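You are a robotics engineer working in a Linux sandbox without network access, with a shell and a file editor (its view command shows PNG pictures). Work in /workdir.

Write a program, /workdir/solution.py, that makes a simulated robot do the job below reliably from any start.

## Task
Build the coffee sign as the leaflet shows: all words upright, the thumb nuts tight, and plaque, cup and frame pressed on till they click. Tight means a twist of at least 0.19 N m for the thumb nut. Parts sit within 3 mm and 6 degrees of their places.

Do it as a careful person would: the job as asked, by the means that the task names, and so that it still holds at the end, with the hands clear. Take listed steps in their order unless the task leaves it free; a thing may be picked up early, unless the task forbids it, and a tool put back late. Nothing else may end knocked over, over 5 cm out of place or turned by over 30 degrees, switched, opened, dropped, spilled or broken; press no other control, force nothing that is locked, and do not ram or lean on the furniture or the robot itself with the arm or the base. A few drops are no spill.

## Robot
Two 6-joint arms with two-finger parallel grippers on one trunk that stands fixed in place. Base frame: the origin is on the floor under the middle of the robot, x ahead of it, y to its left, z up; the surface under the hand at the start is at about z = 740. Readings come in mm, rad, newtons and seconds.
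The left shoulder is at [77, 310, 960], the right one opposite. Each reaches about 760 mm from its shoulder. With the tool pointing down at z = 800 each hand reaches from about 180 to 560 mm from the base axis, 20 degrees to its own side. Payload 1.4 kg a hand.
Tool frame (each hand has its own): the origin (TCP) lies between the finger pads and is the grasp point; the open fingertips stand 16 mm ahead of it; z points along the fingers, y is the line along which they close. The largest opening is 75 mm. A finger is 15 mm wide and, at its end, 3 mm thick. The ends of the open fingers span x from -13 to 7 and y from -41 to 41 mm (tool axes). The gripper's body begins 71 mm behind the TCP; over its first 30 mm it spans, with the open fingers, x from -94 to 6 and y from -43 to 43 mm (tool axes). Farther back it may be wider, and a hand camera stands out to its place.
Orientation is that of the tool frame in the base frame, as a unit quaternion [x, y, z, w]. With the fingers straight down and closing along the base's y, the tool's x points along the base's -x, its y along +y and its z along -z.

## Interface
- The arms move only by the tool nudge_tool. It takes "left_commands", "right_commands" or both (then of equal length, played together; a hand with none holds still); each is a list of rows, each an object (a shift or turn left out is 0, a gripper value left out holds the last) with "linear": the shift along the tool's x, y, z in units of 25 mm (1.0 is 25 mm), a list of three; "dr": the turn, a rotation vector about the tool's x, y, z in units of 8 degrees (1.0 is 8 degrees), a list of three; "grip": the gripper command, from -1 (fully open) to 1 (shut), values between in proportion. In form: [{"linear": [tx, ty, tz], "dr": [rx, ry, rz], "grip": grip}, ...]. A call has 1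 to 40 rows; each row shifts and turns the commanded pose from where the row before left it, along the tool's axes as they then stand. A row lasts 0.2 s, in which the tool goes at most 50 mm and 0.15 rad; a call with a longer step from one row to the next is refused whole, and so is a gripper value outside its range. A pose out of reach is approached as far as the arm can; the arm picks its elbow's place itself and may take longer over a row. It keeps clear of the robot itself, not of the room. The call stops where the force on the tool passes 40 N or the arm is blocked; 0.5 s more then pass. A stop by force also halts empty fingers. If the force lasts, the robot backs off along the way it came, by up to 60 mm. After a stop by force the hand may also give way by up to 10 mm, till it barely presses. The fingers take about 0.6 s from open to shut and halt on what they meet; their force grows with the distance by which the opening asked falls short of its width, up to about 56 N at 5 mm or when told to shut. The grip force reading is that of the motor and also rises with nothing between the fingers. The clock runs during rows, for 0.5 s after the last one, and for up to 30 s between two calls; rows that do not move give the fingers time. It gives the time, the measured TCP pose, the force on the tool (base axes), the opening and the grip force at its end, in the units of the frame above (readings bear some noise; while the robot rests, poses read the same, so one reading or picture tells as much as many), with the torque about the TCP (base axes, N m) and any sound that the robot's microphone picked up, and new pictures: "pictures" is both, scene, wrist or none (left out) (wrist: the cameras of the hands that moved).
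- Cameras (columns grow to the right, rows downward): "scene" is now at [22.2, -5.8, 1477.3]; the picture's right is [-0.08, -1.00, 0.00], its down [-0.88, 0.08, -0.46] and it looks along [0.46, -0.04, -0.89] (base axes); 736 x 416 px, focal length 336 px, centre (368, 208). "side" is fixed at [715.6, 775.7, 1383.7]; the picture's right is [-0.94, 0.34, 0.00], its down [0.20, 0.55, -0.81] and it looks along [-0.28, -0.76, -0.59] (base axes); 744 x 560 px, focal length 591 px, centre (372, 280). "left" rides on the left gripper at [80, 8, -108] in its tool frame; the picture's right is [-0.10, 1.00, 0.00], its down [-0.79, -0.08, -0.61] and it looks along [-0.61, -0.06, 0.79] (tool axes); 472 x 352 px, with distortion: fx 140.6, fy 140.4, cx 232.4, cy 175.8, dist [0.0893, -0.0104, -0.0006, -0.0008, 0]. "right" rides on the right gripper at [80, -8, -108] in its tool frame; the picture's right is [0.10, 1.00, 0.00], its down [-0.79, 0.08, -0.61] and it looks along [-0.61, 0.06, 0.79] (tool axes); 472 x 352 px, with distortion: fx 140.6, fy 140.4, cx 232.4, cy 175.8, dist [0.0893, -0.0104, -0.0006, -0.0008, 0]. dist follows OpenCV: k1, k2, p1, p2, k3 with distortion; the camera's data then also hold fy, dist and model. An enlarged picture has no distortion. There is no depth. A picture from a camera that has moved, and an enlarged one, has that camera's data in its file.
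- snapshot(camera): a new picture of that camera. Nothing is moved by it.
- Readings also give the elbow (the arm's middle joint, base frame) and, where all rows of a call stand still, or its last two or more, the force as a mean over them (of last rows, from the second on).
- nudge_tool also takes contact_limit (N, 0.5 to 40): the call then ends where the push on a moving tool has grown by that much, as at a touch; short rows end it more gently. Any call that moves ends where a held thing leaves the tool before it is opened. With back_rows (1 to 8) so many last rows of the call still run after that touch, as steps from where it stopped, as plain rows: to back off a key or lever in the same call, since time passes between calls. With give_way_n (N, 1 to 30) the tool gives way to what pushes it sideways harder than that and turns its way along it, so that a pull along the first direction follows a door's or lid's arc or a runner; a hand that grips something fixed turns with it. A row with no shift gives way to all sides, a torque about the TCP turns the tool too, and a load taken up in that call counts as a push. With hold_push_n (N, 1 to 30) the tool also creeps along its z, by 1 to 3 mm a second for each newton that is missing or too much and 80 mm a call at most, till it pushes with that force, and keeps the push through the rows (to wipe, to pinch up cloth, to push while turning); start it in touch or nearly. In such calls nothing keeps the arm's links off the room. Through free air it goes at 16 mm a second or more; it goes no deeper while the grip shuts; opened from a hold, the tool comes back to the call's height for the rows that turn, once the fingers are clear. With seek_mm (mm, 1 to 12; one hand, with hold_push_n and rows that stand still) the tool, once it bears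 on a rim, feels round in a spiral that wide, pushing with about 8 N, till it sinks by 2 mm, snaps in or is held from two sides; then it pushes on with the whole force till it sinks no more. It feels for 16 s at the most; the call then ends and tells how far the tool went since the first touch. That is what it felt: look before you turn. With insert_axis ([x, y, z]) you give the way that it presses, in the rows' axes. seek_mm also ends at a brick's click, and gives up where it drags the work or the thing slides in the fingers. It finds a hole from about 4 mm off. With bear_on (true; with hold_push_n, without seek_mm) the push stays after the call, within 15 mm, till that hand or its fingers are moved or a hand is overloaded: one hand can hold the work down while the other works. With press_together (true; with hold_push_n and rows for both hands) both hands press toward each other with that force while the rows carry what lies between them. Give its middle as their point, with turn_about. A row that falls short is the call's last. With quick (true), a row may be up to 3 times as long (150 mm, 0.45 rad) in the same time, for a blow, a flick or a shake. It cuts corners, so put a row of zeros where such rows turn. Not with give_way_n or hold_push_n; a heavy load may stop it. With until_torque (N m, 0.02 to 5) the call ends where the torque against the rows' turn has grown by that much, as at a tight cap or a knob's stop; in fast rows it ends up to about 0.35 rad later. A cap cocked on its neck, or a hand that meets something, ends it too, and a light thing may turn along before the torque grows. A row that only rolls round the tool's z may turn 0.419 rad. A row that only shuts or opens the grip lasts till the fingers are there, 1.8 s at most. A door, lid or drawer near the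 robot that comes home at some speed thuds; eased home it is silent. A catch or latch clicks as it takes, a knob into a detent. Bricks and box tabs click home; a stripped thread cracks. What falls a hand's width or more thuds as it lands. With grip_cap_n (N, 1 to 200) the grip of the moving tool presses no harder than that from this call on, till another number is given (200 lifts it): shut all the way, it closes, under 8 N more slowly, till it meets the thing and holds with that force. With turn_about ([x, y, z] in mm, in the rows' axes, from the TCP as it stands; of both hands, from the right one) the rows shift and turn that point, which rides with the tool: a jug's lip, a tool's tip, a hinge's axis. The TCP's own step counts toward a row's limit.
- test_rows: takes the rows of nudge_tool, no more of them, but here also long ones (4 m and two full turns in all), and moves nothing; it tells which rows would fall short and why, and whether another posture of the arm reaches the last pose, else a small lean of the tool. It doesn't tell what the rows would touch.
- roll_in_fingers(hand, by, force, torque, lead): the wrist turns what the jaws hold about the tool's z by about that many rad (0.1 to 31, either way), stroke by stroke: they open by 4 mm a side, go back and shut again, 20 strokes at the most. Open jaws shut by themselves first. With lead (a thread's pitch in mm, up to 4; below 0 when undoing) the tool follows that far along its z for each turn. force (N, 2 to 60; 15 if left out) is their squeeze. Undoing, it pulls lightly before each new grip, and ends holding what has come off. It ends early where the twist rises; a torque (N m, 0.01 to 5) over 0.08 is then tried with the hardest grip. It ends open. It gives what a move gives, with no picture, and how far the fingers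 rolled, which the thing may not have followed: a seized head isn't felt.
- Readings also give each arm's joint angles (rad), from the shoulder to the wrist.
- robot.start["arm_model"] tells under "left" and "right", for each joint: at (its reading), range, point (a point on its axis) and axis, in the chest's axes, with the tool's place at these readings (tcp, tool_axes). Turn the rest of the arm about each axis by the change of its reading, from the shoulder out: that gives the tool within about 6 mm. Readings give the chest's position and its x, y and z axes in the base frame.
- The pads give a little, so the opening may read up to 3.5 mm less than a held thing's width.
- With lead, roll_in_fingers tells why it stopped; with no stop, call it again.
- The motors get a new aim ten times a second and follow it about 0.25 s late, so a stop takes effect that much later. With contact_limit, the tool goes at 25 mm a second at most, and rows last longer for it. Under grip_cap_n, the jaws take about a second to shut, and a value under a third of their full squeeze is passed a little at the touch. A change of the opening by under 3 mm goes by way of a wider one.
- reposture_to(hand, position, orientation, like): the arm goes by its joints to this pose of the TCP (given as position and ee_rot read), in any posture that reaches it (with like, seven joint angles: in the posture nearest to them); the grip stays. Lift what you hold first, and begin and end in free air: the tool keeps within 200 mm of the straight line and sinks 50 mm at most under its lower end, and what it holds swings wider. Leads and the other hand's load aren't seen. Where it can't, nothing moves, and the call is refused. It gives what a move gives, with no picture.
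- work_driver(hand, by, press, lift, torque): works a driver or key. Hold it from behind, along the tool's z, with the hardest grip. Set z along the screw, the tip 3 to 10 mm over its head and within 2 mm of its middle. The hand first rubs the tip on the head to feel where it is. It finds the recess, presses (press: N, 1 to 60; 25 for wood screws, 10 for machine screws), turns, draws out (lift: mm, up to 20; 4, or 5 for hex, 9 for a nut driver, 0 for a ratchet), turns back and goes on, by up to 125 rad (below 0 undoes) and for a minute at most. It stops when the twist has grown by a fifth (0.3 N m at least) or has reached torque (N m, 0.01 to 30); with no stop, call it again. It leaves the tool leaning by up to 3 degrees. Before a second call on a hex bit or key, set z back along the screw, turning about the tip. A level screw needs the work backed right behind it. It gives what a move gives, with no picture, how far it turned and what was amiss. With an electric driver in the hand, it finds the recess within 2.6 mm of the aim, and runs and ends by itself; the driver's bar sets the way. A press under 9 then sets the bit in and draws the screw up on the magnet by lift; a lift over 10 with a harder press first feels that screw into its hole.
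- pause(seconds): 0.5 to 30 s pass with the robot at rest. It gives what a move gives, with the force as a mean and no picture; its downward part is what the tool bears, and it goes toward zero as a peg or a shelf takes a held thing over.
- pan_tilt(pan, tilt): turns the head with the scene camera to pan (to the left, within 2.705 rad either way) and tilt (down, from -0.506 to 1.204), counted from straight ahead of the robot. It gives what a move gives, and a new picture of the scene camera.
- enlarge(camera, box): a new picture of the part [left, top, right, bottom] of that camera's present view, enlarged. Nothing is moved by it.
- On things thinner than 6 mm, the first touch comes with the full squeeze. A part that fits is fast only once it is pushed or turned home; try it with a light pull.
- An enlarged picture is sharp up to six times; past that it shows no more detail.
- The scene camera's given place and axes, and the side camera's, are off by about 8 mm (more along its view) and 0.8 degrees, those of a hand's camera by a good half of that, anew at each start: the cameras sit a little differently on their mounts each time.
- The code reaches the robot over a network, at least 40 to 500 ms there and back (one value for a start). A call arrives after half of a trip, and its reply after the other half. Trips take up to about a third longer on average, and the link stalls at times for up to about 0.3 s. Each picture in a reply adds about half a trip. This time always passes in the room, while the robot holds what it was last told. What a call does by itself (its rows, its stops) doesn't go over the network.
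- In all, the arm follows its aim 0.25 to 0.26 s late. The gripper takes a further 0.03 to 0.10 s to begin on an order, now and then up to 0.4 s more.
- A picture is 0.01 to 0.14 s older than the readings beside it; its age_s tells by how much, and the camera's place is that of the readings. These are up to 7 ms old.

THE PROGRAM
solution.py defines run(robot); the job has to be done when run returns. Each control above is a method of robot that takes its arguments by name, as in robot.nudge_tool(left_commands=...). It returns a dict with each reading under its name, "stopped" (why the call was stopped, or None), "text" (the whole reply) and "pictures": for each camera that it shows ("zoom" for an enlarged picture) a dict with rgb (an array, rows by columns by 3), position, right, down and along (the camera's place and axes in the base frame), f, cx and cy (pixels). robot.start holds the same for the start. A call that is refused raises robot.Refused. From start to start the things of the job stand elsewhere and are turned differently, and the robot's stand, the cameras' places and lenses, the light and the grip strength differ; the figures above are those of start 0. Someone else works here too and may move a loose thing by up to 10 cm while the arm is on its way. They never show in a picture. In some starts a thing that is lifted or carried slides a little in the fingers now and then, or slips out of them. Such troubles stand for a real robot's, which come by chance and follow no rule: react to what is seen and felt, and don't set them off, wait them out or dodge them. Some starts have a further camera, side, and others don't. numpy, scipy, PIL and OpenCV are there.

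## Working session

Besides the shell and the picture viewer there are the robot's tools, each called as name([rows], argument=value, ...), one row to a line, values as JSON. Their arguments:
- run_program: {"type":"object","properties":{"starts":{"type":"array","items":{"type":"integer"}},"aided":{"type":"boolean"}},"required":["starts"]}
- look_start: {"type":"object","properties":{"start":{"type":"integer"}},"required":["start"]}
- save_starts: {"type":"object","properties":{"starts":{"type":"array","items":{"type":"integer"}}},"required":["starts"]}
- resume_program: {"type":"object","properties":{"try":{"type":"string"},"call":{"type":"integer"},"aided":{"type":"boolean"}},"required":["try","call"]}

Start 0 reads:
time_s: 0.0
left_position: [264.7, 453.9, 1014.2]
left_ee_rot: [-0.002, 1.0, 0.004, 0.0]
left_ft_force: [-0.4, -0.7, -0.2]
left_ft_torque: [0.0, -0.05, 0.0]
left_opening: 74.9
left_grasp_force: 0.2
left_joint angles: [-0.55, 0.08, 0.0, 1.606, 1.45, 1.578, -0.546]
left_elbow: [94.3, 320.3, 1223.5]
right_position: [313.6, -115.7, 958.6]
right_ee_rot: [-0.001, 1.0, 0.005, 0.002]
right_ft_force: [0.5, 0.2, -0.9]
right_ft_torque: [0.01, 0.02, -0.02]
right_opening: 75.1
right_grasp_force: 0.1
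right_joint angles: [0.552, 0.293, 0.0, 1.571, 1.269, 1.564, 0.55]
right_elbow: [141.7, -252.8, 1215.1]
chest position: [-0.1, -0.0, 960.0]
chest axes: [[1.0, 0.0, 0.0], [0.0, 1.0, 0.0], [0.0, 0.0, 1.0]]
head pan, tilt: [-0.086, 1.093]
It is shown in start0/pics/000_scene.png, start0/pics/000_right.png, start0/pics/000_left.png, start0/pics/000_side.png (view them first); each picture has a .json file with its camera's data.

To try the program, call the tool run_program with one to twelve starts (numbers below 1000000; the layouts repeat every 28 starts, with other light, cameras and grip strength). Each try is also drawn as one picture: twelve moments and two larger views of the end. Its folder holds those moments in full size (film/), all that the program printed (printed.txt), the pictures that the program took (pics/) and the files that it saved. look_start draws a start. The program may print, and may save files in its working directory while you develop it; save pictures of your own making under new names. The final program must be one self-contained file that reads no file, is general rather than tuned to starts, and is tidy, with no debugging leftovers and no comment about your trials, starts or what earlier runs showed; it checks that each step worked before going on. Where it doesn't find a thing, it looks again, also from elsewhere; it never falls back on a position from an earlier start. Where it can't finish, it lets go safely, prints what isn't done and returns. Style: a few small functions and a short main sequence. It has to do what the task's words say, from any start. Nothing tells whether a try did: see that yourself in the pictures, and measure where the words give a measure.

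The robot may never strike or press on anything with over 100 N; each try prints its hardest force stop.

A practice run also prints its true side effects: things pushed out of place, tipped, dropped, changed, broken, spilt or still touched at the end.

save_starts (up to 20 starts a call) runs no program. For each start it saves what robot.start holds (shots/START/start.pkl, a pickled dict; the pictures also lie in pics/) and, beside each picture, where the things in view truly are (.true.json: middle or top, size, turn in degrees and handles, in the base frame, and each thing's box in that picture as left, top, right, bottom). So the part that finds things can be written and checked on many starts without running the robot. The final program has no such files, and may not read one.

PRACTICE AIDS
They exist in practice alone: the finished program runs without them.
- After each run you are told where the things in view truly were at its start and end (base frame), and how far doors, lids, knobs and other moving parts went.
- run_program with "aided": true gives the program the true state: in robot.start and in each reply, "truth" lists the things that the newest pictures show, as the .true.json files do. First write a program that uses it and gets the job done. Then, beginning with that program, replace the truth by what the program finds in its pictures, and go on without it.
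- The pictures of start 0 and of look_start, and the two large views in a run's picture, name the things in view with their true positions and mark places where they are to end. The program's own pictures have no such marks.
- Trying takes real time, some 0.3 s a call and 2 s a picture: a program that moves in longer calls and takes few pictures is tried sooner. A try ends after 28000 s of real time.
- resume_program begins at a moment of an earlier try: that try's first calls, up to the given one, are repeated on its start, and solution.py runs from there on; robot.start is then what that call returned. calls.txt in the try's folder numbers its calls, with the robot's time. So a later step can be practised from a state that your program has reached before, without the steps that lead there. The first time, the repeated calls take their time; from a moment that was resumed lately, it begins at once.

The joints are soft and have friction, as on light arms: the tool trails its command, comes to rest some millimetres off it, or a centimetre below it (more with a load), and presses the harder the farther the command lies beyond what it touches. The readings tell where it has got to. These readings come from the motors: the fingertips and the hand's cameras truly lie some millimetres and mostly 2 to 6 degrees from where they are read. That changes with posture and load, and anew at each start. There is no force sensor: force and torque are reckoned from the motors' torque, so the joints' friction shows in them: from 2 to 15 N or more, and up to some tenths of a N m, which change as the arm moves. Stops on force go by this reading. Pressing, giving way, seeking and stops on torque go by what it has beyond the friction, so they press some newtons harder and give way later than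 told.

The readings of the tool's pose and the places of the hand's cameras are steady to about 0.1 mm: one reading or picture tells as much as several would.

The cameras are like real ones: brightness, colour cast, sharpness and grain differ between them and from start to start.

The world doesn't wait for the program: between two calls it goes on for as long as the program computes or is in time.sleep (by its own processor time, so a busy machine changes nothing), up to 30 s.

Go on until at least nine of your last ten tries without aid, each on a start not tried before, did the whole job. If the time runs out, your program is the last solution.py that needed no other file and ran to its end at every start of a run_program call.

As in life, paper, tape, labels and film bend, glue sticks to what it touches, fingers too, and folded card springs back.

```bash
cd /workdir; ls -laR . | head -50; for f in start0/pics/*.json; do echo $f; cat $f; echo; done
```

```text
.:
total 16
drwxr-xr-x  4 agent agent 4096 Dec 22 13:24 .
drwxr-xr-x 22 root  root  4096 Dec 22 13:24 ..
drwxr-xr-x  2 agent agent 4096 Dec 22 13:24 pics
drwxr-xr-x  3 agent agent 4096 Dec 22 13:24 start0

./pics:
total 8
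drwxr-xr-x 2 agent agent 4096 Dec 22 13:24 .
drwxr-xr-x 4 agent agent 4096 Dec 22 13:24 ..

./start0:
total 12
drwxr-xr-x 3 agent agent 4096 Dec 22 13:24 .
drwxr-xr-x 4 agent agent 4096 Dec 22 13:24 ..
drwxr-xr-x 2 agent agent 4096 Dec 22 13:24 pics

./start0/pics:
total 1456
drwxr-xr-x 2 agent agent   4096 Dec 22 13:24 .
drwxr-xr-x 3 agent agent   4096 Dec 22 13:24 ..
-rw-r--r-- 1 agent agent    275 Jan  1  1970 000_left.json
-rw-r--r-- 1 agent agent 226769 Jan  1  1970 000_left.png
-rw-r--r-- 1 agent agent    276 Jan  1  1970 000_right.json
-rw-r--r-- 1 agent agent 231779 Jan  1  1970 000_right.png
-rw-r--r-- 1 agent agent    194 Jan  1  1970 000_scene.json
-rw-r--r-- 1 agent agent 429341 Jan  1  1970 000_scene.png
-rw-r--r-- 1 agent agent    196 Jan  1  1970 000_side.json
-rw-r--r-- 1 agent agent 569914 Jan  1  1970 000_side.png
start0/pics/000_left.json
{"position": [185.2, 460.5, 1122.1], "right": [0.093, 0.9956, 0.0087], "down": [0.7867, -0.0788, 0.6122], "along": [0.6103, -0.0501, -0.7907], "f": 140.6, "cx": 232.4, "cy": 175.8, "fy": 140.4, "dist": [0.0893, -0.0104, -0.0006, -0.0008, 0], "model": "radial", "age_s": 0.04}
start0/pics/000_right.json
{"position": [233.8, -124.7, 1066.6], "right": [-0.1006, 0.9948, 0.0098], "down": [0.7845, 0.0732, 0.6157], "along": [0.6118, 0.0695, -0.788], "f": 140.6, "cx": 232.4, "cy": 175.8, "fy": 140.4, "dist": [0.0893, -0.0104, -0.0006, -0.0008, 0], "model": "radial", "age_s": 0.031}
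start0/pics/000_scene.json
{"position": [22.2, -5.8, 1477.3], "right": [-0.0846, -0.9964, 0.0], "down": [-0.8849, 0.0752, -0.4596], "along": [0.458, -0.0389, -0.8881], "f": 336.3, "cx": 368.0, "cy": 208.0, "age_s": 0.038}
start0/pics/000_side.json
{"position": [715.6, 775.7, 1383.7], "right": [-0.9402, 0.3406, 0.0], "down": [0.2004, 0.5531, -0.8087], "along": [-0.2755, -0.7603, -0.5882], "f": 591.3, "cx": 372.0, "cy": 280.0, "age_s": 0.023}
```

View /workdir/start0/pics/000_scene.png

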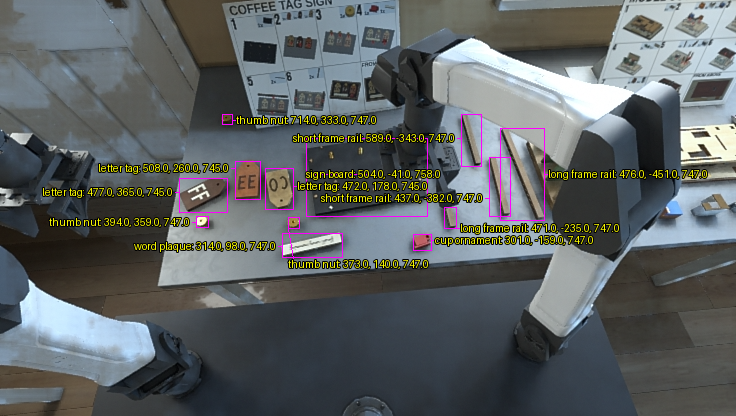

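View /workdir/start0/pics/000_right.png

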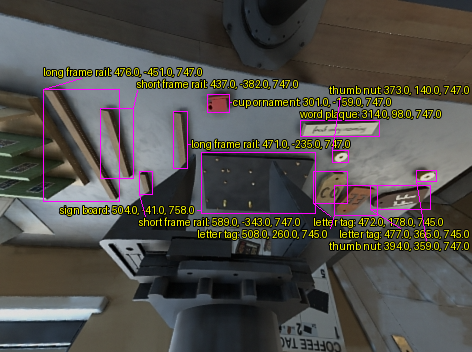

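View /workdir/start0/pics/000_left.png

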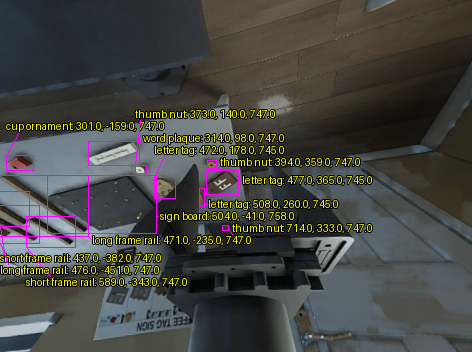

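View /workdir/start0/pics/000_side.png

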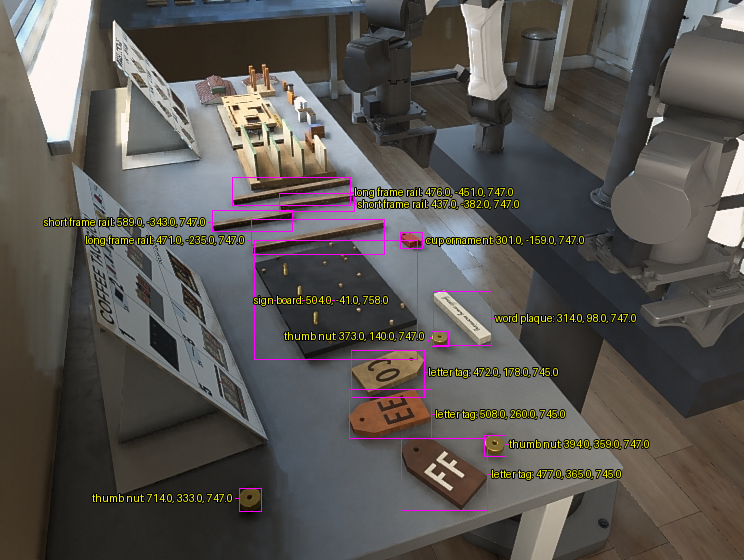

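save_starts(starts=[0,1,2,3,4,5,6,7,8,9,10,11,12,13,14,15,16,17,18,19])

```text
shots/0: start.pkl, pics/000_scene.true.json, pics/000_right.true.json, pics/000_left.true.json, pics/000_side.true.json
shots/1: start.pkl, pics/000_scene.true.json, pics/000_right.true.json, pics/000_left.true.json, pics/000_side.true.json
shots/2: start.pkl, pics/000_scene.true.json, pics/000_right.true.json, pics/000_left.true.json, pics/000_side.true.json
shots/3: start.pkl, pics/000_scene.true.json, pics/000_right.true.json, pics/000_left.true.json, pics/000_side.true.json
shots/4: start.pkl, pics/000_scene.true.json, pics/000_right.true.json, pics/000_left.true.json, pics/000_side.true.json
shots/5: start.pkl, pics/000_scene.true.json, pics/000_right.true.json, pics/000_left.true.json, pics/000_side.true.json
shots/6: start.pkl, pics/000_scene.true.json, pics/000_right.true.json, pics/000_left.true.json, pics/000_side.true.json
shots/7: start.pkl, pics/000_scene.true.json, pics/000_right.true.json, pics/000_left.true.json, pics/000_side.true.json
shots/8: start.pkl, pics/000_scene.true.json, pics/000_right.true.json, pics/000_left.true.json, pics/000_side.true.json
shots/9: start.pkl, pics/000_scene.true.json, pics/000_right.true.json, pics/000_left.true.json, pics/000_side.true.json
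shots/10: start.pkl, pics/000_scene.true.json, pics/000_right.true.json, pics/000_left.true.json, pics/000_side.true.json
shots/11: start.pkl, pics/000_scene.true.json, pics/000_right.true.json, pics/000_left.true.json, pics/000_side.true.json
shots/12: start.pkl, pics/000_scene.true.json, pics/000_right.true.json, pics/000_left.true.json, pics/000_side.true.json
shots/13: start.pkl, pics/000_scene.true.json, pics/000_right.true.json, pics/000_left.true.json, pics/000_side.true.json
shots/14: start.pkl, pics/000_scene.true.json, pics/000_right.true.json, pics/000_left.true.json, pics/000_side.true.json
shots/15: start.pkl, pics/000_scene.true.json, pics/000_right.true.json, pics/000_left.true.json, pics/000_side.true.json
shots/16: start.pkl, pics/000_scene.true.json, pics/000_right.true.json, pics/000_left.true.json, pics/000_side.true.json
shots/17: start.pkl, pics/000_scene.true.json, pics/000_right.true.json, pics/000_left.true.json, pics/000_side.true.json
shots/18: start.pkl, pics/000_scene.true.json, pics/000_right.true.json, pics/000_left.true.json, pics/000_side.true.json
shots/19: start.pkl, pics/000_scene.true.json, pics/000_right.true.json, pics/000_left.true.json, pics/000_side.true.json
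```

```bash
cd /workdir; nproc; free -g; python3 -c "import sys,cv2,scipy,numpy,PIL;print(sys.version,cv2.__version__,scipy.__version__,numpy.__version__,PIL.__version__)"; pip list 2>/dev/null; ls -R shots | head -40
```

```text
2
               total        used        free      shared  buff/cache   available
Mem:               3           0           3           0           0           3
Swap:              0           0           0
3.13.15 (main, Aug  5 2026, 12:25:43) [GCC 15.3.0] 4.12.0 1.16.1 2.3.5 12.3.0
shots:
0
1
10
11
12
13
14
15
16
17
18
19
2
3
4
5
6
7
8
9

shots/0:
pics
start.pkl

shots/0/pics:
000_left.json
000_left.png
000_left.true.json
000_right.json
000_right.png
000_right.true.json
000_scene.json
000_scene.png
000_scene.true.json
000_side.json
000_side.png
000_side.true.json
```

save_starts(starts=[20,21,22,23,24,25,26,27])

```text
shots/20: start.pkl, pics/000_scene.true.json, pics/000_right.true.json, pics/000_left.true.json, pics/000_side.true.json
shots/21: start.pkl, pics/000_scene.true.json, pics/000_right.true.json, pics/000_left.true.json, pics/000_side.true.json
shots/22: start.pkl, pics/000_scene.true.json, pics/000_right.true.json, pics/000_left.true.json, pics/000_side.true.json
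shots/23: start.pkl, pics/000_scene.true.json, pics/000_right.true.json, pics/000_left.true.json, pics/000_side.true.json
shots/24: start.pkl, pics/000_scene.true.json, pics/000_right.true.json, pics/000_left.true.json, pics/000_side.true.json
shots/25: start.pkl, pics/000_scene.true.json, pics/000_right.true.json, pics/000_left.true.json, pics/000_side.true.json
shots/26: start.pkl, pics/000_scene.true.json, pics/000_right.true.json, pics/000_left.true.json, pics/000_side.true.json
shots/27: start.pkl, pics/000_scene.true.json, pics/000_right.true.json, pics/000_left.true.json, pics/000_side.true.json
```

```bash
cd /workdir; cat shots/0/pics/000_scene.true.json; echo; python3 -c "
import pickle
s=pickle.load(open('shots/0/start.pkl','rb'))
for k,v in s.items():
    if k=='pictures':
        for c,p in v.items(): print(c,{a:(b if a!='rgb' else b.shape) for a,b in p.items()})
    else: print(k,repr(v))
"
```

```text
{"time_s": 0.0, "things": [{"name": "sign board", "centre": [504.0, -41.0, 758.0], "size": [280.0, 200.0, 37.0], "yaw": -84.0, "tilt": 0, "foot_top_z": [740.0, 777.0], "box": [306, 138, 427, 216]}, {"name": "letter tag", "centre": [472.0, 178.0, 745.0], "size": [56.0, 108.0, 11.0], "yaw": 100.0, "tilt": 0, "foot_top_z": [740.0, 751.0], "box": [265, 168, 293, 209]}, {"name": "letter tag", "centre": [477.0, 365.0, 745.0], "size": [56.0, 108.0, 11.0], "yaw": -151.0, "tilt": 0, "foot_top_z": [740.0, 751.0], "box": [179, 178, 227, 212]}, {"name": "letter tag", "centre": [508.0, 260.0, 745.0], "size": [56.0, 108.0, 11.0], "yaw": -89.0, "tilt": 0, "foot_top_z": [740.0, 751.0], "box": [235, 161, 260, 199]}, {"name": "long frame rail", "centre": [471.0, -235.0, 747.0], "size": [280.0, 15.0, 14.0], "yaw": 2.0, "tilt": 0, "foot_top_z": [740.0, 754.0], "box": [444, 207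, 456, 228]}, {"name": "short frame rail", "centre": [437.0, -382.0, 747.0], "size": [15.0, 169.0, 14.0], "yaw": -93.0, "tilt": 0, "foot_top_z": [740.0, 754.0], "box": [489, 157, 510, 216]}, {"name": "long frame rail", "centre": [476.0, -451.0, 747.0], "size": [280.0, 15.0, 14.0], "yaw": -177.0, "tilt": 0, "foot_top_z": [740.0, 754.0], "box": [500, 128, 544, 220]}, {"name": "short frame rail", "centre": [589.0, -343.0, 747.0], "size": [15.0, 169.0, 14.0], "yaw": -90.0, "tilt": 0, "foot_top_z": [740.0, 754.0], "box": [461, 114, 481, 166]}, {"name": "word plaque", "centre": [314.0, 98.0, 747.0], "size": [136.0, 24.0, 14.0], "yaw": 99.0, "tilt": 0, "foot_top_z": [740.0, 754.0], "box": [282, 233, 342, 257]}, {"name": "cup ornament", "centre": [301.0, -159.0, 747.0], "size": [46.0, 26.0, 14.0], "yaw": -76.0, "tilt": 0, "foot_top_z": [740.0, 754.0], "box": [413, 234, 431, 250]}, {"name": "thumb nut", "centre": [373.0, 140.0, 747.0], "size": [26.0, 25.0, 14.0], "yaw": -177.0, "tilt": 0, "foot_top_z": [740.0, 754.0], "box": [288, 217, 299, 228]}, {"name": "thumb nut", "centre": [394.0, 359.0, 747.0], "size": [26.0, 25.0, 14.0], "yaw": 174.0, "tilt": 0, "foot_top_z": [740.0, 754.0], "box": [196, 216, 208, 227]}, {"name": "thumb nut", "centre": [714.0, 333.0, 747.0], "size": [26.0, 25.0, 14.0], "yaw": -5.0, "tilt": 0, "foot_top_z": [740.0, 754.0], "box": [222, 114, 232, 124]}]}
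stopped None
text 'time_s: 0.0\nleft_position: [264.7, 453.9, 1014.2]\nleft_ee_rot: [-0.002, 1.0, 0.004, 0.0]\nleft_ft_force: [-0.4, -0.7, -0.2]\nleft_ft_torque: [0.0, -0.05, 0.0]\nleft_opening: 74.9\nleft_grasp_force: 0.2\nleft_joint angles: [-0.55, 0.08, 0.0, 1.606, 1.45, 1.578, -0.546]\nleft_elbow: [94.3, 320.3, 1223.5]\nright_position: [313.6, -115.7, 958.6]\nright_ee_rot: [-0.001, 1.0, 0.005, 0.002]\nright_ft_force: [0.5, 0.2, -0.9]\nright_ft_torque: [0.01, 0.02, -0.02]\nright_opening: 75.1\nright_grasp_force: 0.1\nright_joint angles: [0.552, 0.293, 0.0, 1.571, 1.269, 1.564, 0.55]\nright_elbow: [141.7, -252.8, 1215.1]\nchest position: [-0.1, -0.0, 960.0]\nchest axes: [[1.0, 0.0, 0.0], [0.0, 1.0, 0.0], [0.0, 0.0, 1.0]]\nhead pan, tilt: [-0.086, 1.093]'
time_s 0.0
left_position [264.7, 453.9, 1014.2]
left_ee_rot [-0.002, 1.0, 0.004, 0.0]
left_ft_force [-0.4, -0.7, -0.2]
left_ft_torque [0.0, -0.05, 0.0]
left_opening 74.9
left_grasp_force 0.2
left_joint angles [-0.55, 0.08, 0.0, 1.606, 1.45, 1.578, -0.546]
left_elbow [94.3, 320.3, 1223.5]
right_position [313.6, -115.7, 958.6]
right_ee_rot [-0.001, 1.0, 0.005, 0.002]
right_ft_force [0.5, 0.2, -0.9]
right_ft_torque [0.01, 0.02, -0.02]
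right_opening 75.1
right_grasp_force 0.1
right_joint angles [0.552, 0.293, 0.0, 1.571, 1.269, 1.564, 0.55]
right_elbow [141.7, -252.8, 1215.1]
chest position [-0.1, -0.0, 960.0]
chest axes [[1.0, 0.0, 0.0], [0.0, 1.0, 0.0], [0.0, 0.0, 1.0]]
head pan, tilt [-0.086, 1.093]
scene {'position': array([  22.2,   -5.8, 1477.3]), 'right': array([-0.0846, -0.9964,  0.    ]), 'down': array([-0.8849,  0.0752, -0.4596]), 'along': array([ 0.458 , -0.0389, -0.8881]), 'f': 336.3, 'cx': 368.0, 'cy': 208.0, 'age_s': 0.038, 'rgb': (416, 736, 3)}
right {'position': array([ 233.8, -124.7, 1066.6]), 'right': array([-0.1006,  0.9948,  0.0098]), 'down': array([0.7845, 0.0732, 0.6157]), 'along': array([ 0.6118,  0.0695, -0.788 ]), 'f': 140.6, 'cx': 232.4, 'cy': 175.8, 'fy': 140.4, 'dist': array([ 0.0893, -0.0104, -0.0006, -0.0008,  0.    ]), 'model': 'radial', 'age_s': 0.031, 'rgb': (352, 472, 3)}
left {'position': array([ 185.2,  460.5, 1122.1]), 'right': array([0.093 , 0.9956, 0.0087]), 'down': array([ 0.7867, -0.0788,  0.6122]), 'along': array([ 0.6103, -0.0501, -0.7907]), 'f': 140.6, 'cx': 232.4, 'cy': 175.8, 'fy': 140.4, 'dist': array([ 0.0893, -0.0104, -0.0006, -0.0008,  0.    ]), 'model': 'radial', 'age_s': 0.04, 'rgb': (352, 472, 3)}
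side {'position': array([ 715.6,  775.7, 1383.7]), 'right': array([-0.9402,  0.3406,  0.    ]), 'down': array([ 0.2004,  0.5531, -0.8087]), 'along': array([-0.2755, -0.7603, -0.5882]), 'f': 591.3, 'cx': 372.0, 'cy': 280.0, 'age_s': 0.023, 'rgb': (560, 744, 3)}
arm_model {'left': {'at': [-0.54995, 0.08011, 0.0, 1.60658, 1.45019, 1.57778, -0.54594], 'range': [[-2.58309, 3.01942], [-1.53589, 2.05949], [0.0, 0.0], [0.03491, 3.05433], [-1.53589, 1.53589], [0.03491, 3.10669], [-2.05949, 2.05949]], 'point': [[60.0, 300.0, -40.9], [77.1, 310.4, 0.0], [77.1, 310.4, 0.0], [95.1, 321.5, 263.2], [308.5, 452.3, 294.4], [342.4, 473.1, 220.6], [308.8, 452.8, 185.1]], 'axis': [[0.0, 0.0, -1.0], [-0.5227, 0.8525, 0.0], [0.0, 0.0, 0.0], [-0.5227, 0.8525, 0.0], [-0.5227, 0.8525, 0.0], [0.8525, 0.5226, 0.0048], [-0.0004, -0.0084, 1.0]], 'slides': [False, False, False, False, False, False, False], 'tcp': [264.8, 453.7, 54.1], 'tool_axes': [[-1.0, -0.0041, -0.0005], [-0.0041, 1.0, 0.0084], [0.0004, 0.0084, -1.0]]}, 'right': {'at': [0.55152, 0.29322, 0.0, 1.57167, 1.26938, 1.56399, 0.54908], 'range': [[-2.58309, 3.01942], [-1.53589, 2.05949], [0.0, 0.0], [0.03491, 3.05433], [-1.53589, 1.53589], [0.03491, 3.10669], [-2.05949, 2.05949]], 'point': [[60.0, -300.0, -40.9], [77.0, -289.5, 0.0], [77.0, -289.5, 0.0], [142.0, -249.5, 252.7], [356.5, -117.5, 239.2], [390.6, -96.6, 165.5], [357.1, -116.9, 129.9]], 'axis': [[0.0, 0.0, 1.0], [-0.524, 0.8517, 0.0], [0.0, 0.0, 0.0], [-0.524, 0.8517, 0.0], [-0.524, 0.8517, 0.0], [-0.8517, -0.524, -0.0075], [0.0029, 0.0097, -0.9999]], 'slides': [False, False, False, False, False, False, False], 'tcp': [313.5, -115.8, -1.2], 'tool_axes': [[-1.0, -0.0026, -0.0029], [-0.0026, 1.0, 0.0097], [0.0029, 0.0097, -0.9999]]}}
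```

```bash
cd /workdir; cat > solution.py <<'E'
import numpy as np
from scipy.spatial.transform import Rotation as Rot
def run(robot):
    s=robot.start
    r=robot.reposture_to(hand='right',position=[250,-480,1000],orientation=[0,1,0,0])
    print(r['text'])
    r=robot.pan_tilt(pan=0.05,tilt=0.8)
    print(r['text'])
    p=r['pictures']['scene']
    def proj(p,X):
        d=np.array(X)-p['position']
        return p['cx']+p['f']*d@p['right']/(d@p['along']),p['cy']+p['f']*d@p['down']/(d@p['along'])
    u,v=proj(p,[750,50,850])
    r=robot.enlarge(camera='scene',box=[int(u-120),int(v-80),int(u+120),int(v+80)])
    print(r['text'],{k:(v if k!='rgb' else v.shape) for k,v in r['pictures']['zoom'].items()})
    for du in (-50,40):
        for dv in (-30,30):
            r=robot.enlarge(camera='scene',box=[int(u+du-60),int(v+dv-40),int(u+du+60),int(v+dv+40)])
    r=robot.pan_tilt(pan=0.0,tilt=1.05)
    p=r['pictures']['scene']
    for X,w in (([504,-41,750],70),([480,260,745],60),([330,110,745],40),([301,-159,747],30),([480,-340,747],80)):
        u,v=proj(p,X)
        r=robot.enlarge(camera='scene',box=[int(u-w),int(v-w*.7),int(u+w),int(v+w*.7)])
        print(r['text'],{k:(v if k!='rgb' else v.shape) for k,v in r['pictures']['zoom'].items()})
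    p=s['pictures']['side']
    for X,w in (([504,-41,750],90),([504,-41,750],50),([480,260,745],60),([330,110,745],40),([301,-159,747],30),([480,-340,747],80),([394,359,747],30)):
        u,v=proj(p,X)
        r=robot.enlarge(camera='side',box=[int(u-w),int(v-w*.7),int(u+w),int(v+w*.7)])
        print(r['text'],{k:(v if k!='rgb' else v.shape) for k,v in r['pictures']['zoom'].items()})
E
python3 - <<'E'
import json,glob
import numpy as np
from PIL import Image
ims=[Image.open(f'shots/{i}/pics/000_scene.png').convert('RGB') for i in range(28)]
for k in range(0,28,10):
    sub=ims[k:k+10]
    M=Image.new('RGB',(736*2,300*5))
    for j,im in enumerate(sub): M.paste(im.crop((0,0,736,300)),((j%2)*736,(j//2)*300))
    M.save(f'pics/m{k}.png')
E
```

```text
(no output)
```

run_program(starts=[0], aided=true)

```text
start 0: the program ran to its end; ended at 12 s after 20 calls; force stops 0; side effects: none; picture: runs/003_start0/film.png
truly, at the start (base frame, mm): sign board middle [504.0, -41.0, 758.0], turned -84.0 degrees; letter tag middle [472.0, 178.0, 745.0], turned 100.0 degrees; letter tag middle [477.0, 365.0, 745.0], turned -151.0 degrees; letter tag middle [508.0, 260.0, 745.0], turned -89.0 degrees; long frame rail middle [471.0, -235.0, 747.0], turned 2.0 degrees; short frame rail middle [437.0, -382.0, 747.0], turned -93.0 degrees; long frame rail middle [476.0, -451.0, 747.0], turned -177.0 degrees; short frame rail middle [589.0, -343.0, 747.0], turned -90.0 degrees; word plaque middle [314.0, 98.0, 747.0], turned 99.0 degrees; cup ornament middle [301.0, -159.0, 747.0], turned -76.0 degrees; thumb nut middle [373.0, 140.0, 747.0], turned -177.0 degrees; thumb nut middle [394.0, 359.0, 747.0], turned 174.0 degrees; thumb nut middle [714.0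, 333.0, 747.0], turned -5.0 degrees
truly, at the end (base frame, mm): sign board middle [504.0, -41.0, 758.0], turned -84.0 degrees; letter tag middle [472.0, 178.0, 745.0], turned 100.0 degrees; letter tag middle [477.0, 365.0, 745.0], turned -151.0 degrees; letter tag middle [508.0, 260.0, 745.0], turned -89.0 degrees; long frame rail middle [471.0, -235.0, 747.0], turned 2.0 degrees; short frame rail middle [437.0, -382.0, 747.0], turned -93.0 degrees; long frame rail middle [476.0, -451.0, 747.0], turned -177.0 degrees; short frame rail middle [589.0, -343.0, 747.0], turned -90.0 degrees; word plaque middle [314.0, 98.0, 747.0], turned 99.0 degrees; cup ornament middle [301.0, -159.0, 747.0], turned -76.0 degrees; thumb nut middle [373.0, 140.0, 747.0], turned -177.0 degrees; thumb nut middle [394.0, 359.0, 747.0], turned 174.0 degrees; thumb nut middle [714.0, 333.0, 747.0], turned -5.0 degrees; partition wall middle [381.0, -543.0, 783.0], turned -90.0 degrees; end wall middle [436.0, -543.0, 787.0], turned -90.0 degrees; porch railing middle [381.0, -657.0, 767.0], turned -90.0 degrees
': -326.9, 'age_s': 0.052, 'rgb': (416, 736, 3)}
3.71 times; it has an f, cx and cy of its own {'position': array([  25.7,    0. , 1480.3]), 'right': array([ 4.e-04, -1.e+00,  0.e+00]), 'down': array([-8.676e-01, -4.000e-04, -4.973e-01]), 'along': array([ 4.973e-01,  2.000e-04, -8.676e-01]), 'f': 1249.2, 'cx': -122.3, 'cy': 252.6, 'age_s': 0.051, 'rgb': (416, 736, 3)}
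4.13 times; it has an f, cx and cy of its own {'position': array([ 715.6,  775.7, 1383.7]), 'right': array([-0.9402,  0.3406,  0.    ]), 'down': array([ 0.2004,  0.5531, -0.8087]), 'along': array([-0.2755, -0.7603, -0.5882]), 'f': 2444.1, 'cx': 558.0, 'cy': 238.7, 'age_s': 0.034, 'rgb': (560, 744, 3)}
7.44 times; it has an f, cx and cy of its own {'position': array([ 715.6,  775.7, 1383.7]), 'right': array([-0.9402,  0.3406,  0.    ]), 'down': array([ 0.2004,  0.5531, -0.8087]), 'along': array([-0.2755, -0.7603, -0.5882]), 'f': 4399.3, 'cx': 706.8, 'cy': 205.6, 'age_s': 0.053, 'rgb': (560, 744, 3)}
6.20 times; it has an f, cx and cy of its own {'position': array([ 715.6,  775.7, 1383.7]), 'right': array([-0.9402,  0.3406,  0.    ]), 'down': array([ 0.2004,  0.5531, -0.8087]), 'along': array([-0.2755, -0.7603, -0.5882]), 'f': 3666.1, 'cx': 173.6, 'cy': -526.0, 'age_s': 0.048, 'rgb': (560, 744, 3)}
9.30 times; it has an f, cx and cy of its own {'position': array([ 715.6,  775.7, 1383.7]), 'right': array([-0.9402,  0.3406,  0.    ]), 'down': array([ 0.2004,  0.5531, -0.8087]), 'along': array([-0.2755, -0.7603, -0.5882]), 'f': 5499.2, 'cx': -381.3, 'cy': -110.6, 'age_s': 0.034, 'rgb': (560, 744, 3)}
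12.40 times; it has an f, cx and cy of its own {'position': array([ 715.6,  775.7, 1383.7]), 'right': array([-0.9402,  0.3406,  0.    ]), 'down': array([ 0.2004,  0.5531, -0.8087]), 'along': array([-0.2755, -0.7603, -0.5882]), 'f': 7332.2, 'cx': -62.0, 'cy': 800.8, 'age_s': 0.033, 'rgb': (560, 744, 3)}
4.65 times; it has an f, cx and cy of its own {'position': array([ 715.6,  775.7, 1383.7]), 'right': array([-0.9402,  0.3406,  0.    ]), 'down': array([ 0.2004,  0.5531, -0.8087]), 'along': array([-0.2755, -0.7603, -0.5882]), 'f': 2749.6, 'cx': 711.5, 'cy': 600.9, 'age_s': 0.051, 'rgb': (560, 744, 3)}
12.40 times; it has an f, cx and cy of its own {'position': array([ 715.6,  775.7, 1383.7]), 'right': array([-0.9402,  0.3406,  0.    ]), 'down': array([ 0.2004,  0.5531, -0.8087]), 'along': array([-0.2755, -0.7603, -0.5882]), 'f': 7332.2, 'cx': -1128.4, 'cy': -1778.4, 'age_s': 0.05, 'rgb': (560, 744, 3)}
```

```bash
cd /workdir; ls -R runs/003_start0; cat runs/003_start0/calls.txt; head -c 3000 runs/003_start0/printed.txt
```

```text
runs/003_start0:
calls.txt
film
film.png
pics
printed.txt
solution.py

runs/003_start0/film:
00_0s.png
01_0s.png
02_3s.png
03_3s.png
04_3s.png
05_3s.png
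06_7s.png
07_7s.png
08_7s.png
09_7s.png
10_12s.png
11_12s.png

runs/003_start0/pics:
000_left.json
000_left.png
000_right.json
000_right.png
000_scene.json
000_scene.png
000_side.json
000_side.png
002_scene.json
002_scene.png
003_zoom.json
003_zoom.png
004_zoom.json
004_zoom.png
005_zoom.json
005_zoom.png
006_zoom.json
006_zoom.png
007_zoom.json
007_zoom.png
008_scene.json
008_scene.png
009_zoom.json
009_zoom.png
010_zoom.json
010_zoom.png
011_zoom.json
011_zoom.png
012_zoom.json
012_zoom.png
013_zoom.json
013_zoom.png
014_zoom.json
014_zoom.png
015_zoom.json
015_zoom.png
016_zoom.json
016_zoom.png
017_zoom.json
017_zoom.png
018_zoom.json
018_zoom.png
019_zoom.json
019_zoom.png
020_zoom.json
020_zoom.png
1 1.7 s reposture_to
2 3.2 s pan_tilt
3 3.6 s enlarge
4 4.0 s enlarge
5 4.4 s enlarge
6 4.8 s enlarge
7 5.2 s enlarge
8 6.8 s pan_tilt
9 7.2 s enlarge
10 7.6 s enlarge
11 8.0 s enlarge
12 8.4 s enlarge
13 8.8 s enlarge
14 9.2 s enlarge
15 9.7 s enlarge
16 10.1 s enlarge
17 10.5 s enlarge
18 10.9 s enlarge
19 11.3 s enlarge
20 11.7 s enlarge
time_s: 1.7
left_position: [264.8, 453.9, 1014.2]
left_ee_rot: [-0.002, 1.0, 0.004, 0.0]
left_ft_force: [0.1, -0.3, -0.6]
left_ft_torque: [0.0, 0.02, -0.02]
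left_opening: 74.9
left_grasp_force: 0.2
left_joint angles: [-0.55, 0.08, 0.0, 1.606, 1.45, 1.578, -0.546]
left_elbow: [94.3, 320.3, 1223.5]
right_position: [250.8, -481.8, 999.8]
right_ee_rot: [0.003, 1.0, -0.004, 0.0]
right_ft_force: [2.3, -1.0, 0.3]
right_ft_torque: [-0.09, -0.03, -0.01]
right_opening: 75.1
right_grasp_force: 0.1
right_joint angles: [-0.654, 0.091, 0.0, 1.651, 1.395, 1.578, -0.649]
right_elbow: [96.4, -325.8, 1222.2]
chest position: [-0.1, -0.0, 960.0]
chest axes: [[1.0, -0.0001, 0.0], [0.0001, 1.0, 0.0], [0.0, 0.0, 1.0]]
head pan, tilt: [-0.086, 1.093]
time_s: 3.2
left_position: [264.7, 454.1, 1014.2]
left_ee_rot: [-0.003, 1.0, 0.004, 0.0]
left_ft_force: [0.5, -0.2, -0.4]
left_ft_torque: [0.01, 0.0, 0.04]
left_opening: 74.9
left_grasp_force: 0.1
left_joint angles: [-0.55, 0.08, 0.0, 1.606, 1.45, 1.578, -0.546]
left_elbow: [97.6, 319.9, 1221.7]
right_position: [250.1, -481.3, 999.8]
right_ee_rot: [0.003, 1.0, -0.004, 0.0]
right_ft_force: [2.3, -1.0, -0.1]
right_ft_torque: [-0.07, 0.0, -0.01]
right_opening: 75.1
right_grasp_force: 0.0
right_joint angles: [-0.656, 0.089, 0.0, 1.655, 1.393, 1.578, -0.649]
right_elbow: [95.5, -326.6, 1226.1]
chest position: [-0.1, -0.0, 960.0]
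chest axes: [[1.0, 0.0, 0.0], [0.0, 1.0, 0.0], [0.0, 0.0, 1.0]]
head pan, tilt: [0.052, 0.799]
2.60 times; it has an f, cx and cy of its own {'position': array([  41.8,    4.6, 1500.4]), 'right': array([ 0.052 , -0.9986,  0.    ]), 'down': array([-0.7164, -0.0373, -0.6967]), 'along': array([ 0.6957,  0.0362, -0.7174]), 'f': 874.5, 'cx': 378.4, 'cy': 260.0, 'age_s': 0.03, 'rgb': (416, 736, 3)}
4.25 times; it has an f, cx and cy of its own {'position': array([  25.7,    0. , 1480.3]), 'right': array([ 4.e-04, -1.e+00,  0.e+00]), 'down': array([-8.676e-01, -4.000e-04, -4.973e-01]), 'along': array([ 4.973e-01,  2.000e-04, -8.676e-01]), 'f': 1427.7, 'cx': 304.3, 'cy': 292.9, 'age_s': 0.049, 'rgb': (416, 736, 3)}
4.95 times; it has an f, cx and cy of its own {'position': array([  25.7,    0. , 1480.3]), 'right': array([ 4.e-04, -1.e+00,  0.e+00]), 'down': array([-8.676e-01, -4.000e-04, -4.973e-01]), 'along': array([ 4.973e-01,  2.000e-04, -8.676e-01]), 'f': 1665.7, 'cx': 873.1, 'cy': 267.4, 'age_s': 0.024, 'rgb': (416, 736, 3)}
7.43 times; it has an f, cx and cy of its own {'position': array([  25.7,    0. , 1480.3]), 'right': array([ 4.e-04, -1.e+00,  0.e+00]), 'down': array([-8.676e-01, -4.000e-04, -4.973e-01]), 'along': array([ 4.973e-01,  2.000e-04, -8.676e-01]), 'f': 2498.5, 'cx': 717.1, 'cy': -111.4, 'age_s': 0.033, 'rgb': (416, 736, 3)}
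9.91 times; it has an f, cx and cy of its own {'position': array([  25.7,    0. , 1480.3]), 'right': array([ 4.e-04, -1.e+00,  0.e+00]), 'down': array([-8.676e-01, -4.000e-04, -4.973e-01]), 'along': array([ 4.973e-01,  2.000e-04, -8.676e-01]), 'f': 3331.3, 'cx': -315.4, 
```

View /workdir/runs/003_start0/film.png

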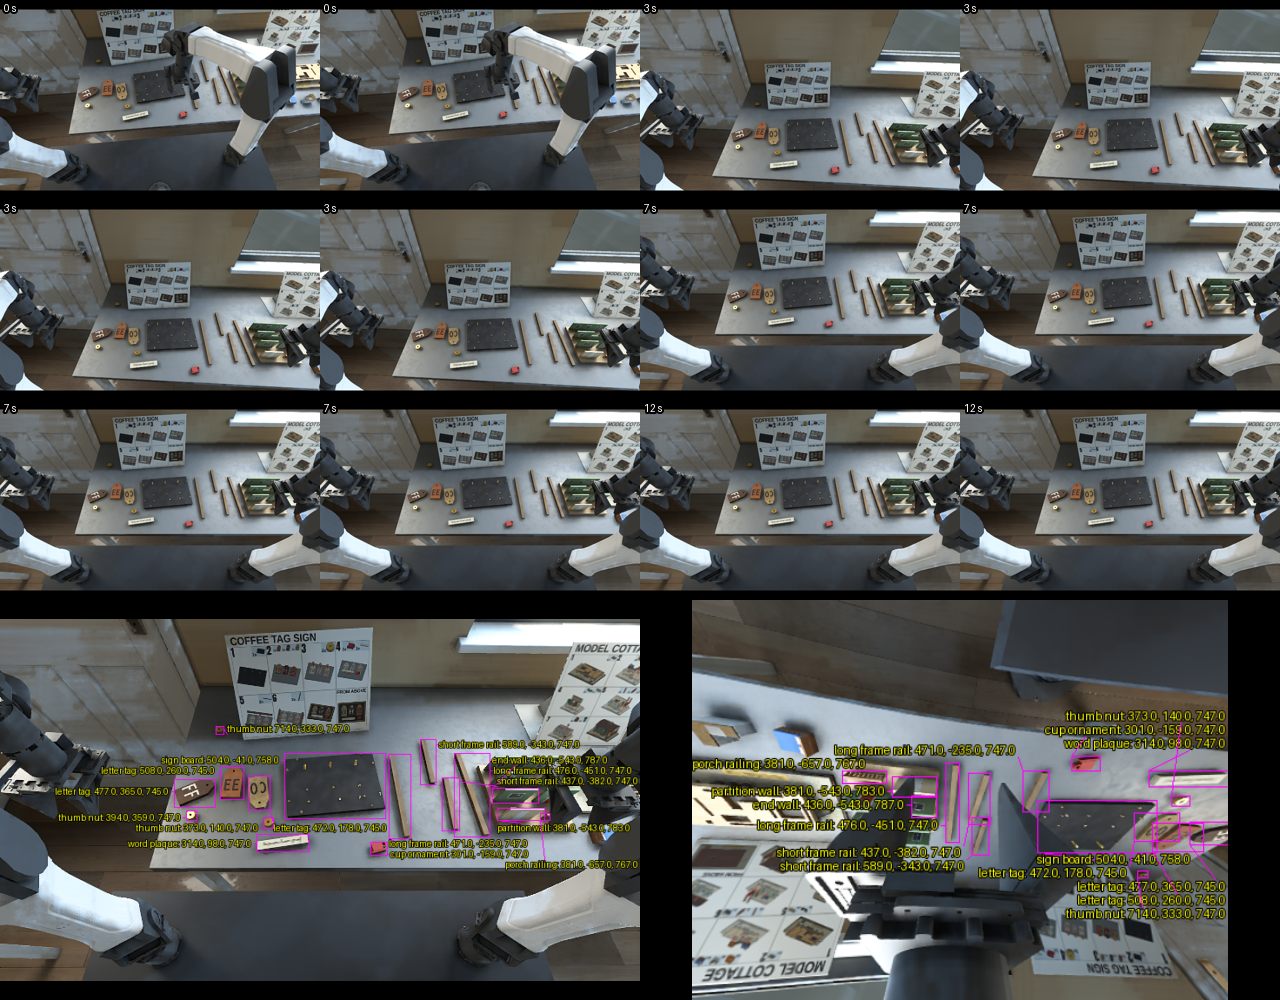

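View /workdir/runs/003_start0/pics/003_zoom.png

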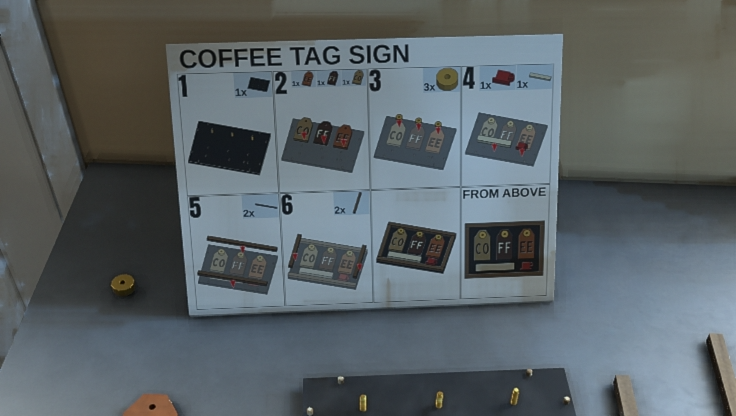

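```bash
cd /workdir; mkdir -p tools; cat > tools/mont.py <<'E'
import sys
from PIL import Image, ImageDraw
# usage: mont.py out cols [scale] files...
out=sys.argv[1]; cols=int(sys.argv[2]); sc=float(sys.argv[3]); fs=sys.argv[4:]
ims=[Image.open(f).convert('RGB') for f in fs]
ims=[im.resize((int(im.width*sc),int(im.height*sc)),Image.LANCZOS) for im in ims]
w=max(i.width for i in ims);h=max(i.height for i in ims)
M=Image.new('RGB',(w*cols,h*((len(ims)+cols-1)//cols)))
for j,(im,f) in enumerate(zip(ims,fs)):
    ImageDraw.Draw(im).text((2,2),'/'.join(f.split('/')[-3::2]),fill=(255,255,0))
    M.paste(im,((j%cols)*w,(j//cols)*h))
M.save(out)
E
P=runs/003_start0/pics; python3 tools/mont.py pics/a.png 2 1 $P/004_zoom.png $P/006_zoom.png $P/005_zoom.png $P/007_zoom.png;  python3 tools/mont.py pics/b.png 2 1 $P/009_zoom.png $P/01[0-3]_zoom.png $P/008_scene.png; python3 tools/mont.py pics/c.png 2 1 $P/01[4-7]_zoom.png;  python3 tools/mont.py pics/d.png 3 0.7 $P/01[8-9]_zoom.png $P/020_zoom.png
```

```text
(no output)
```

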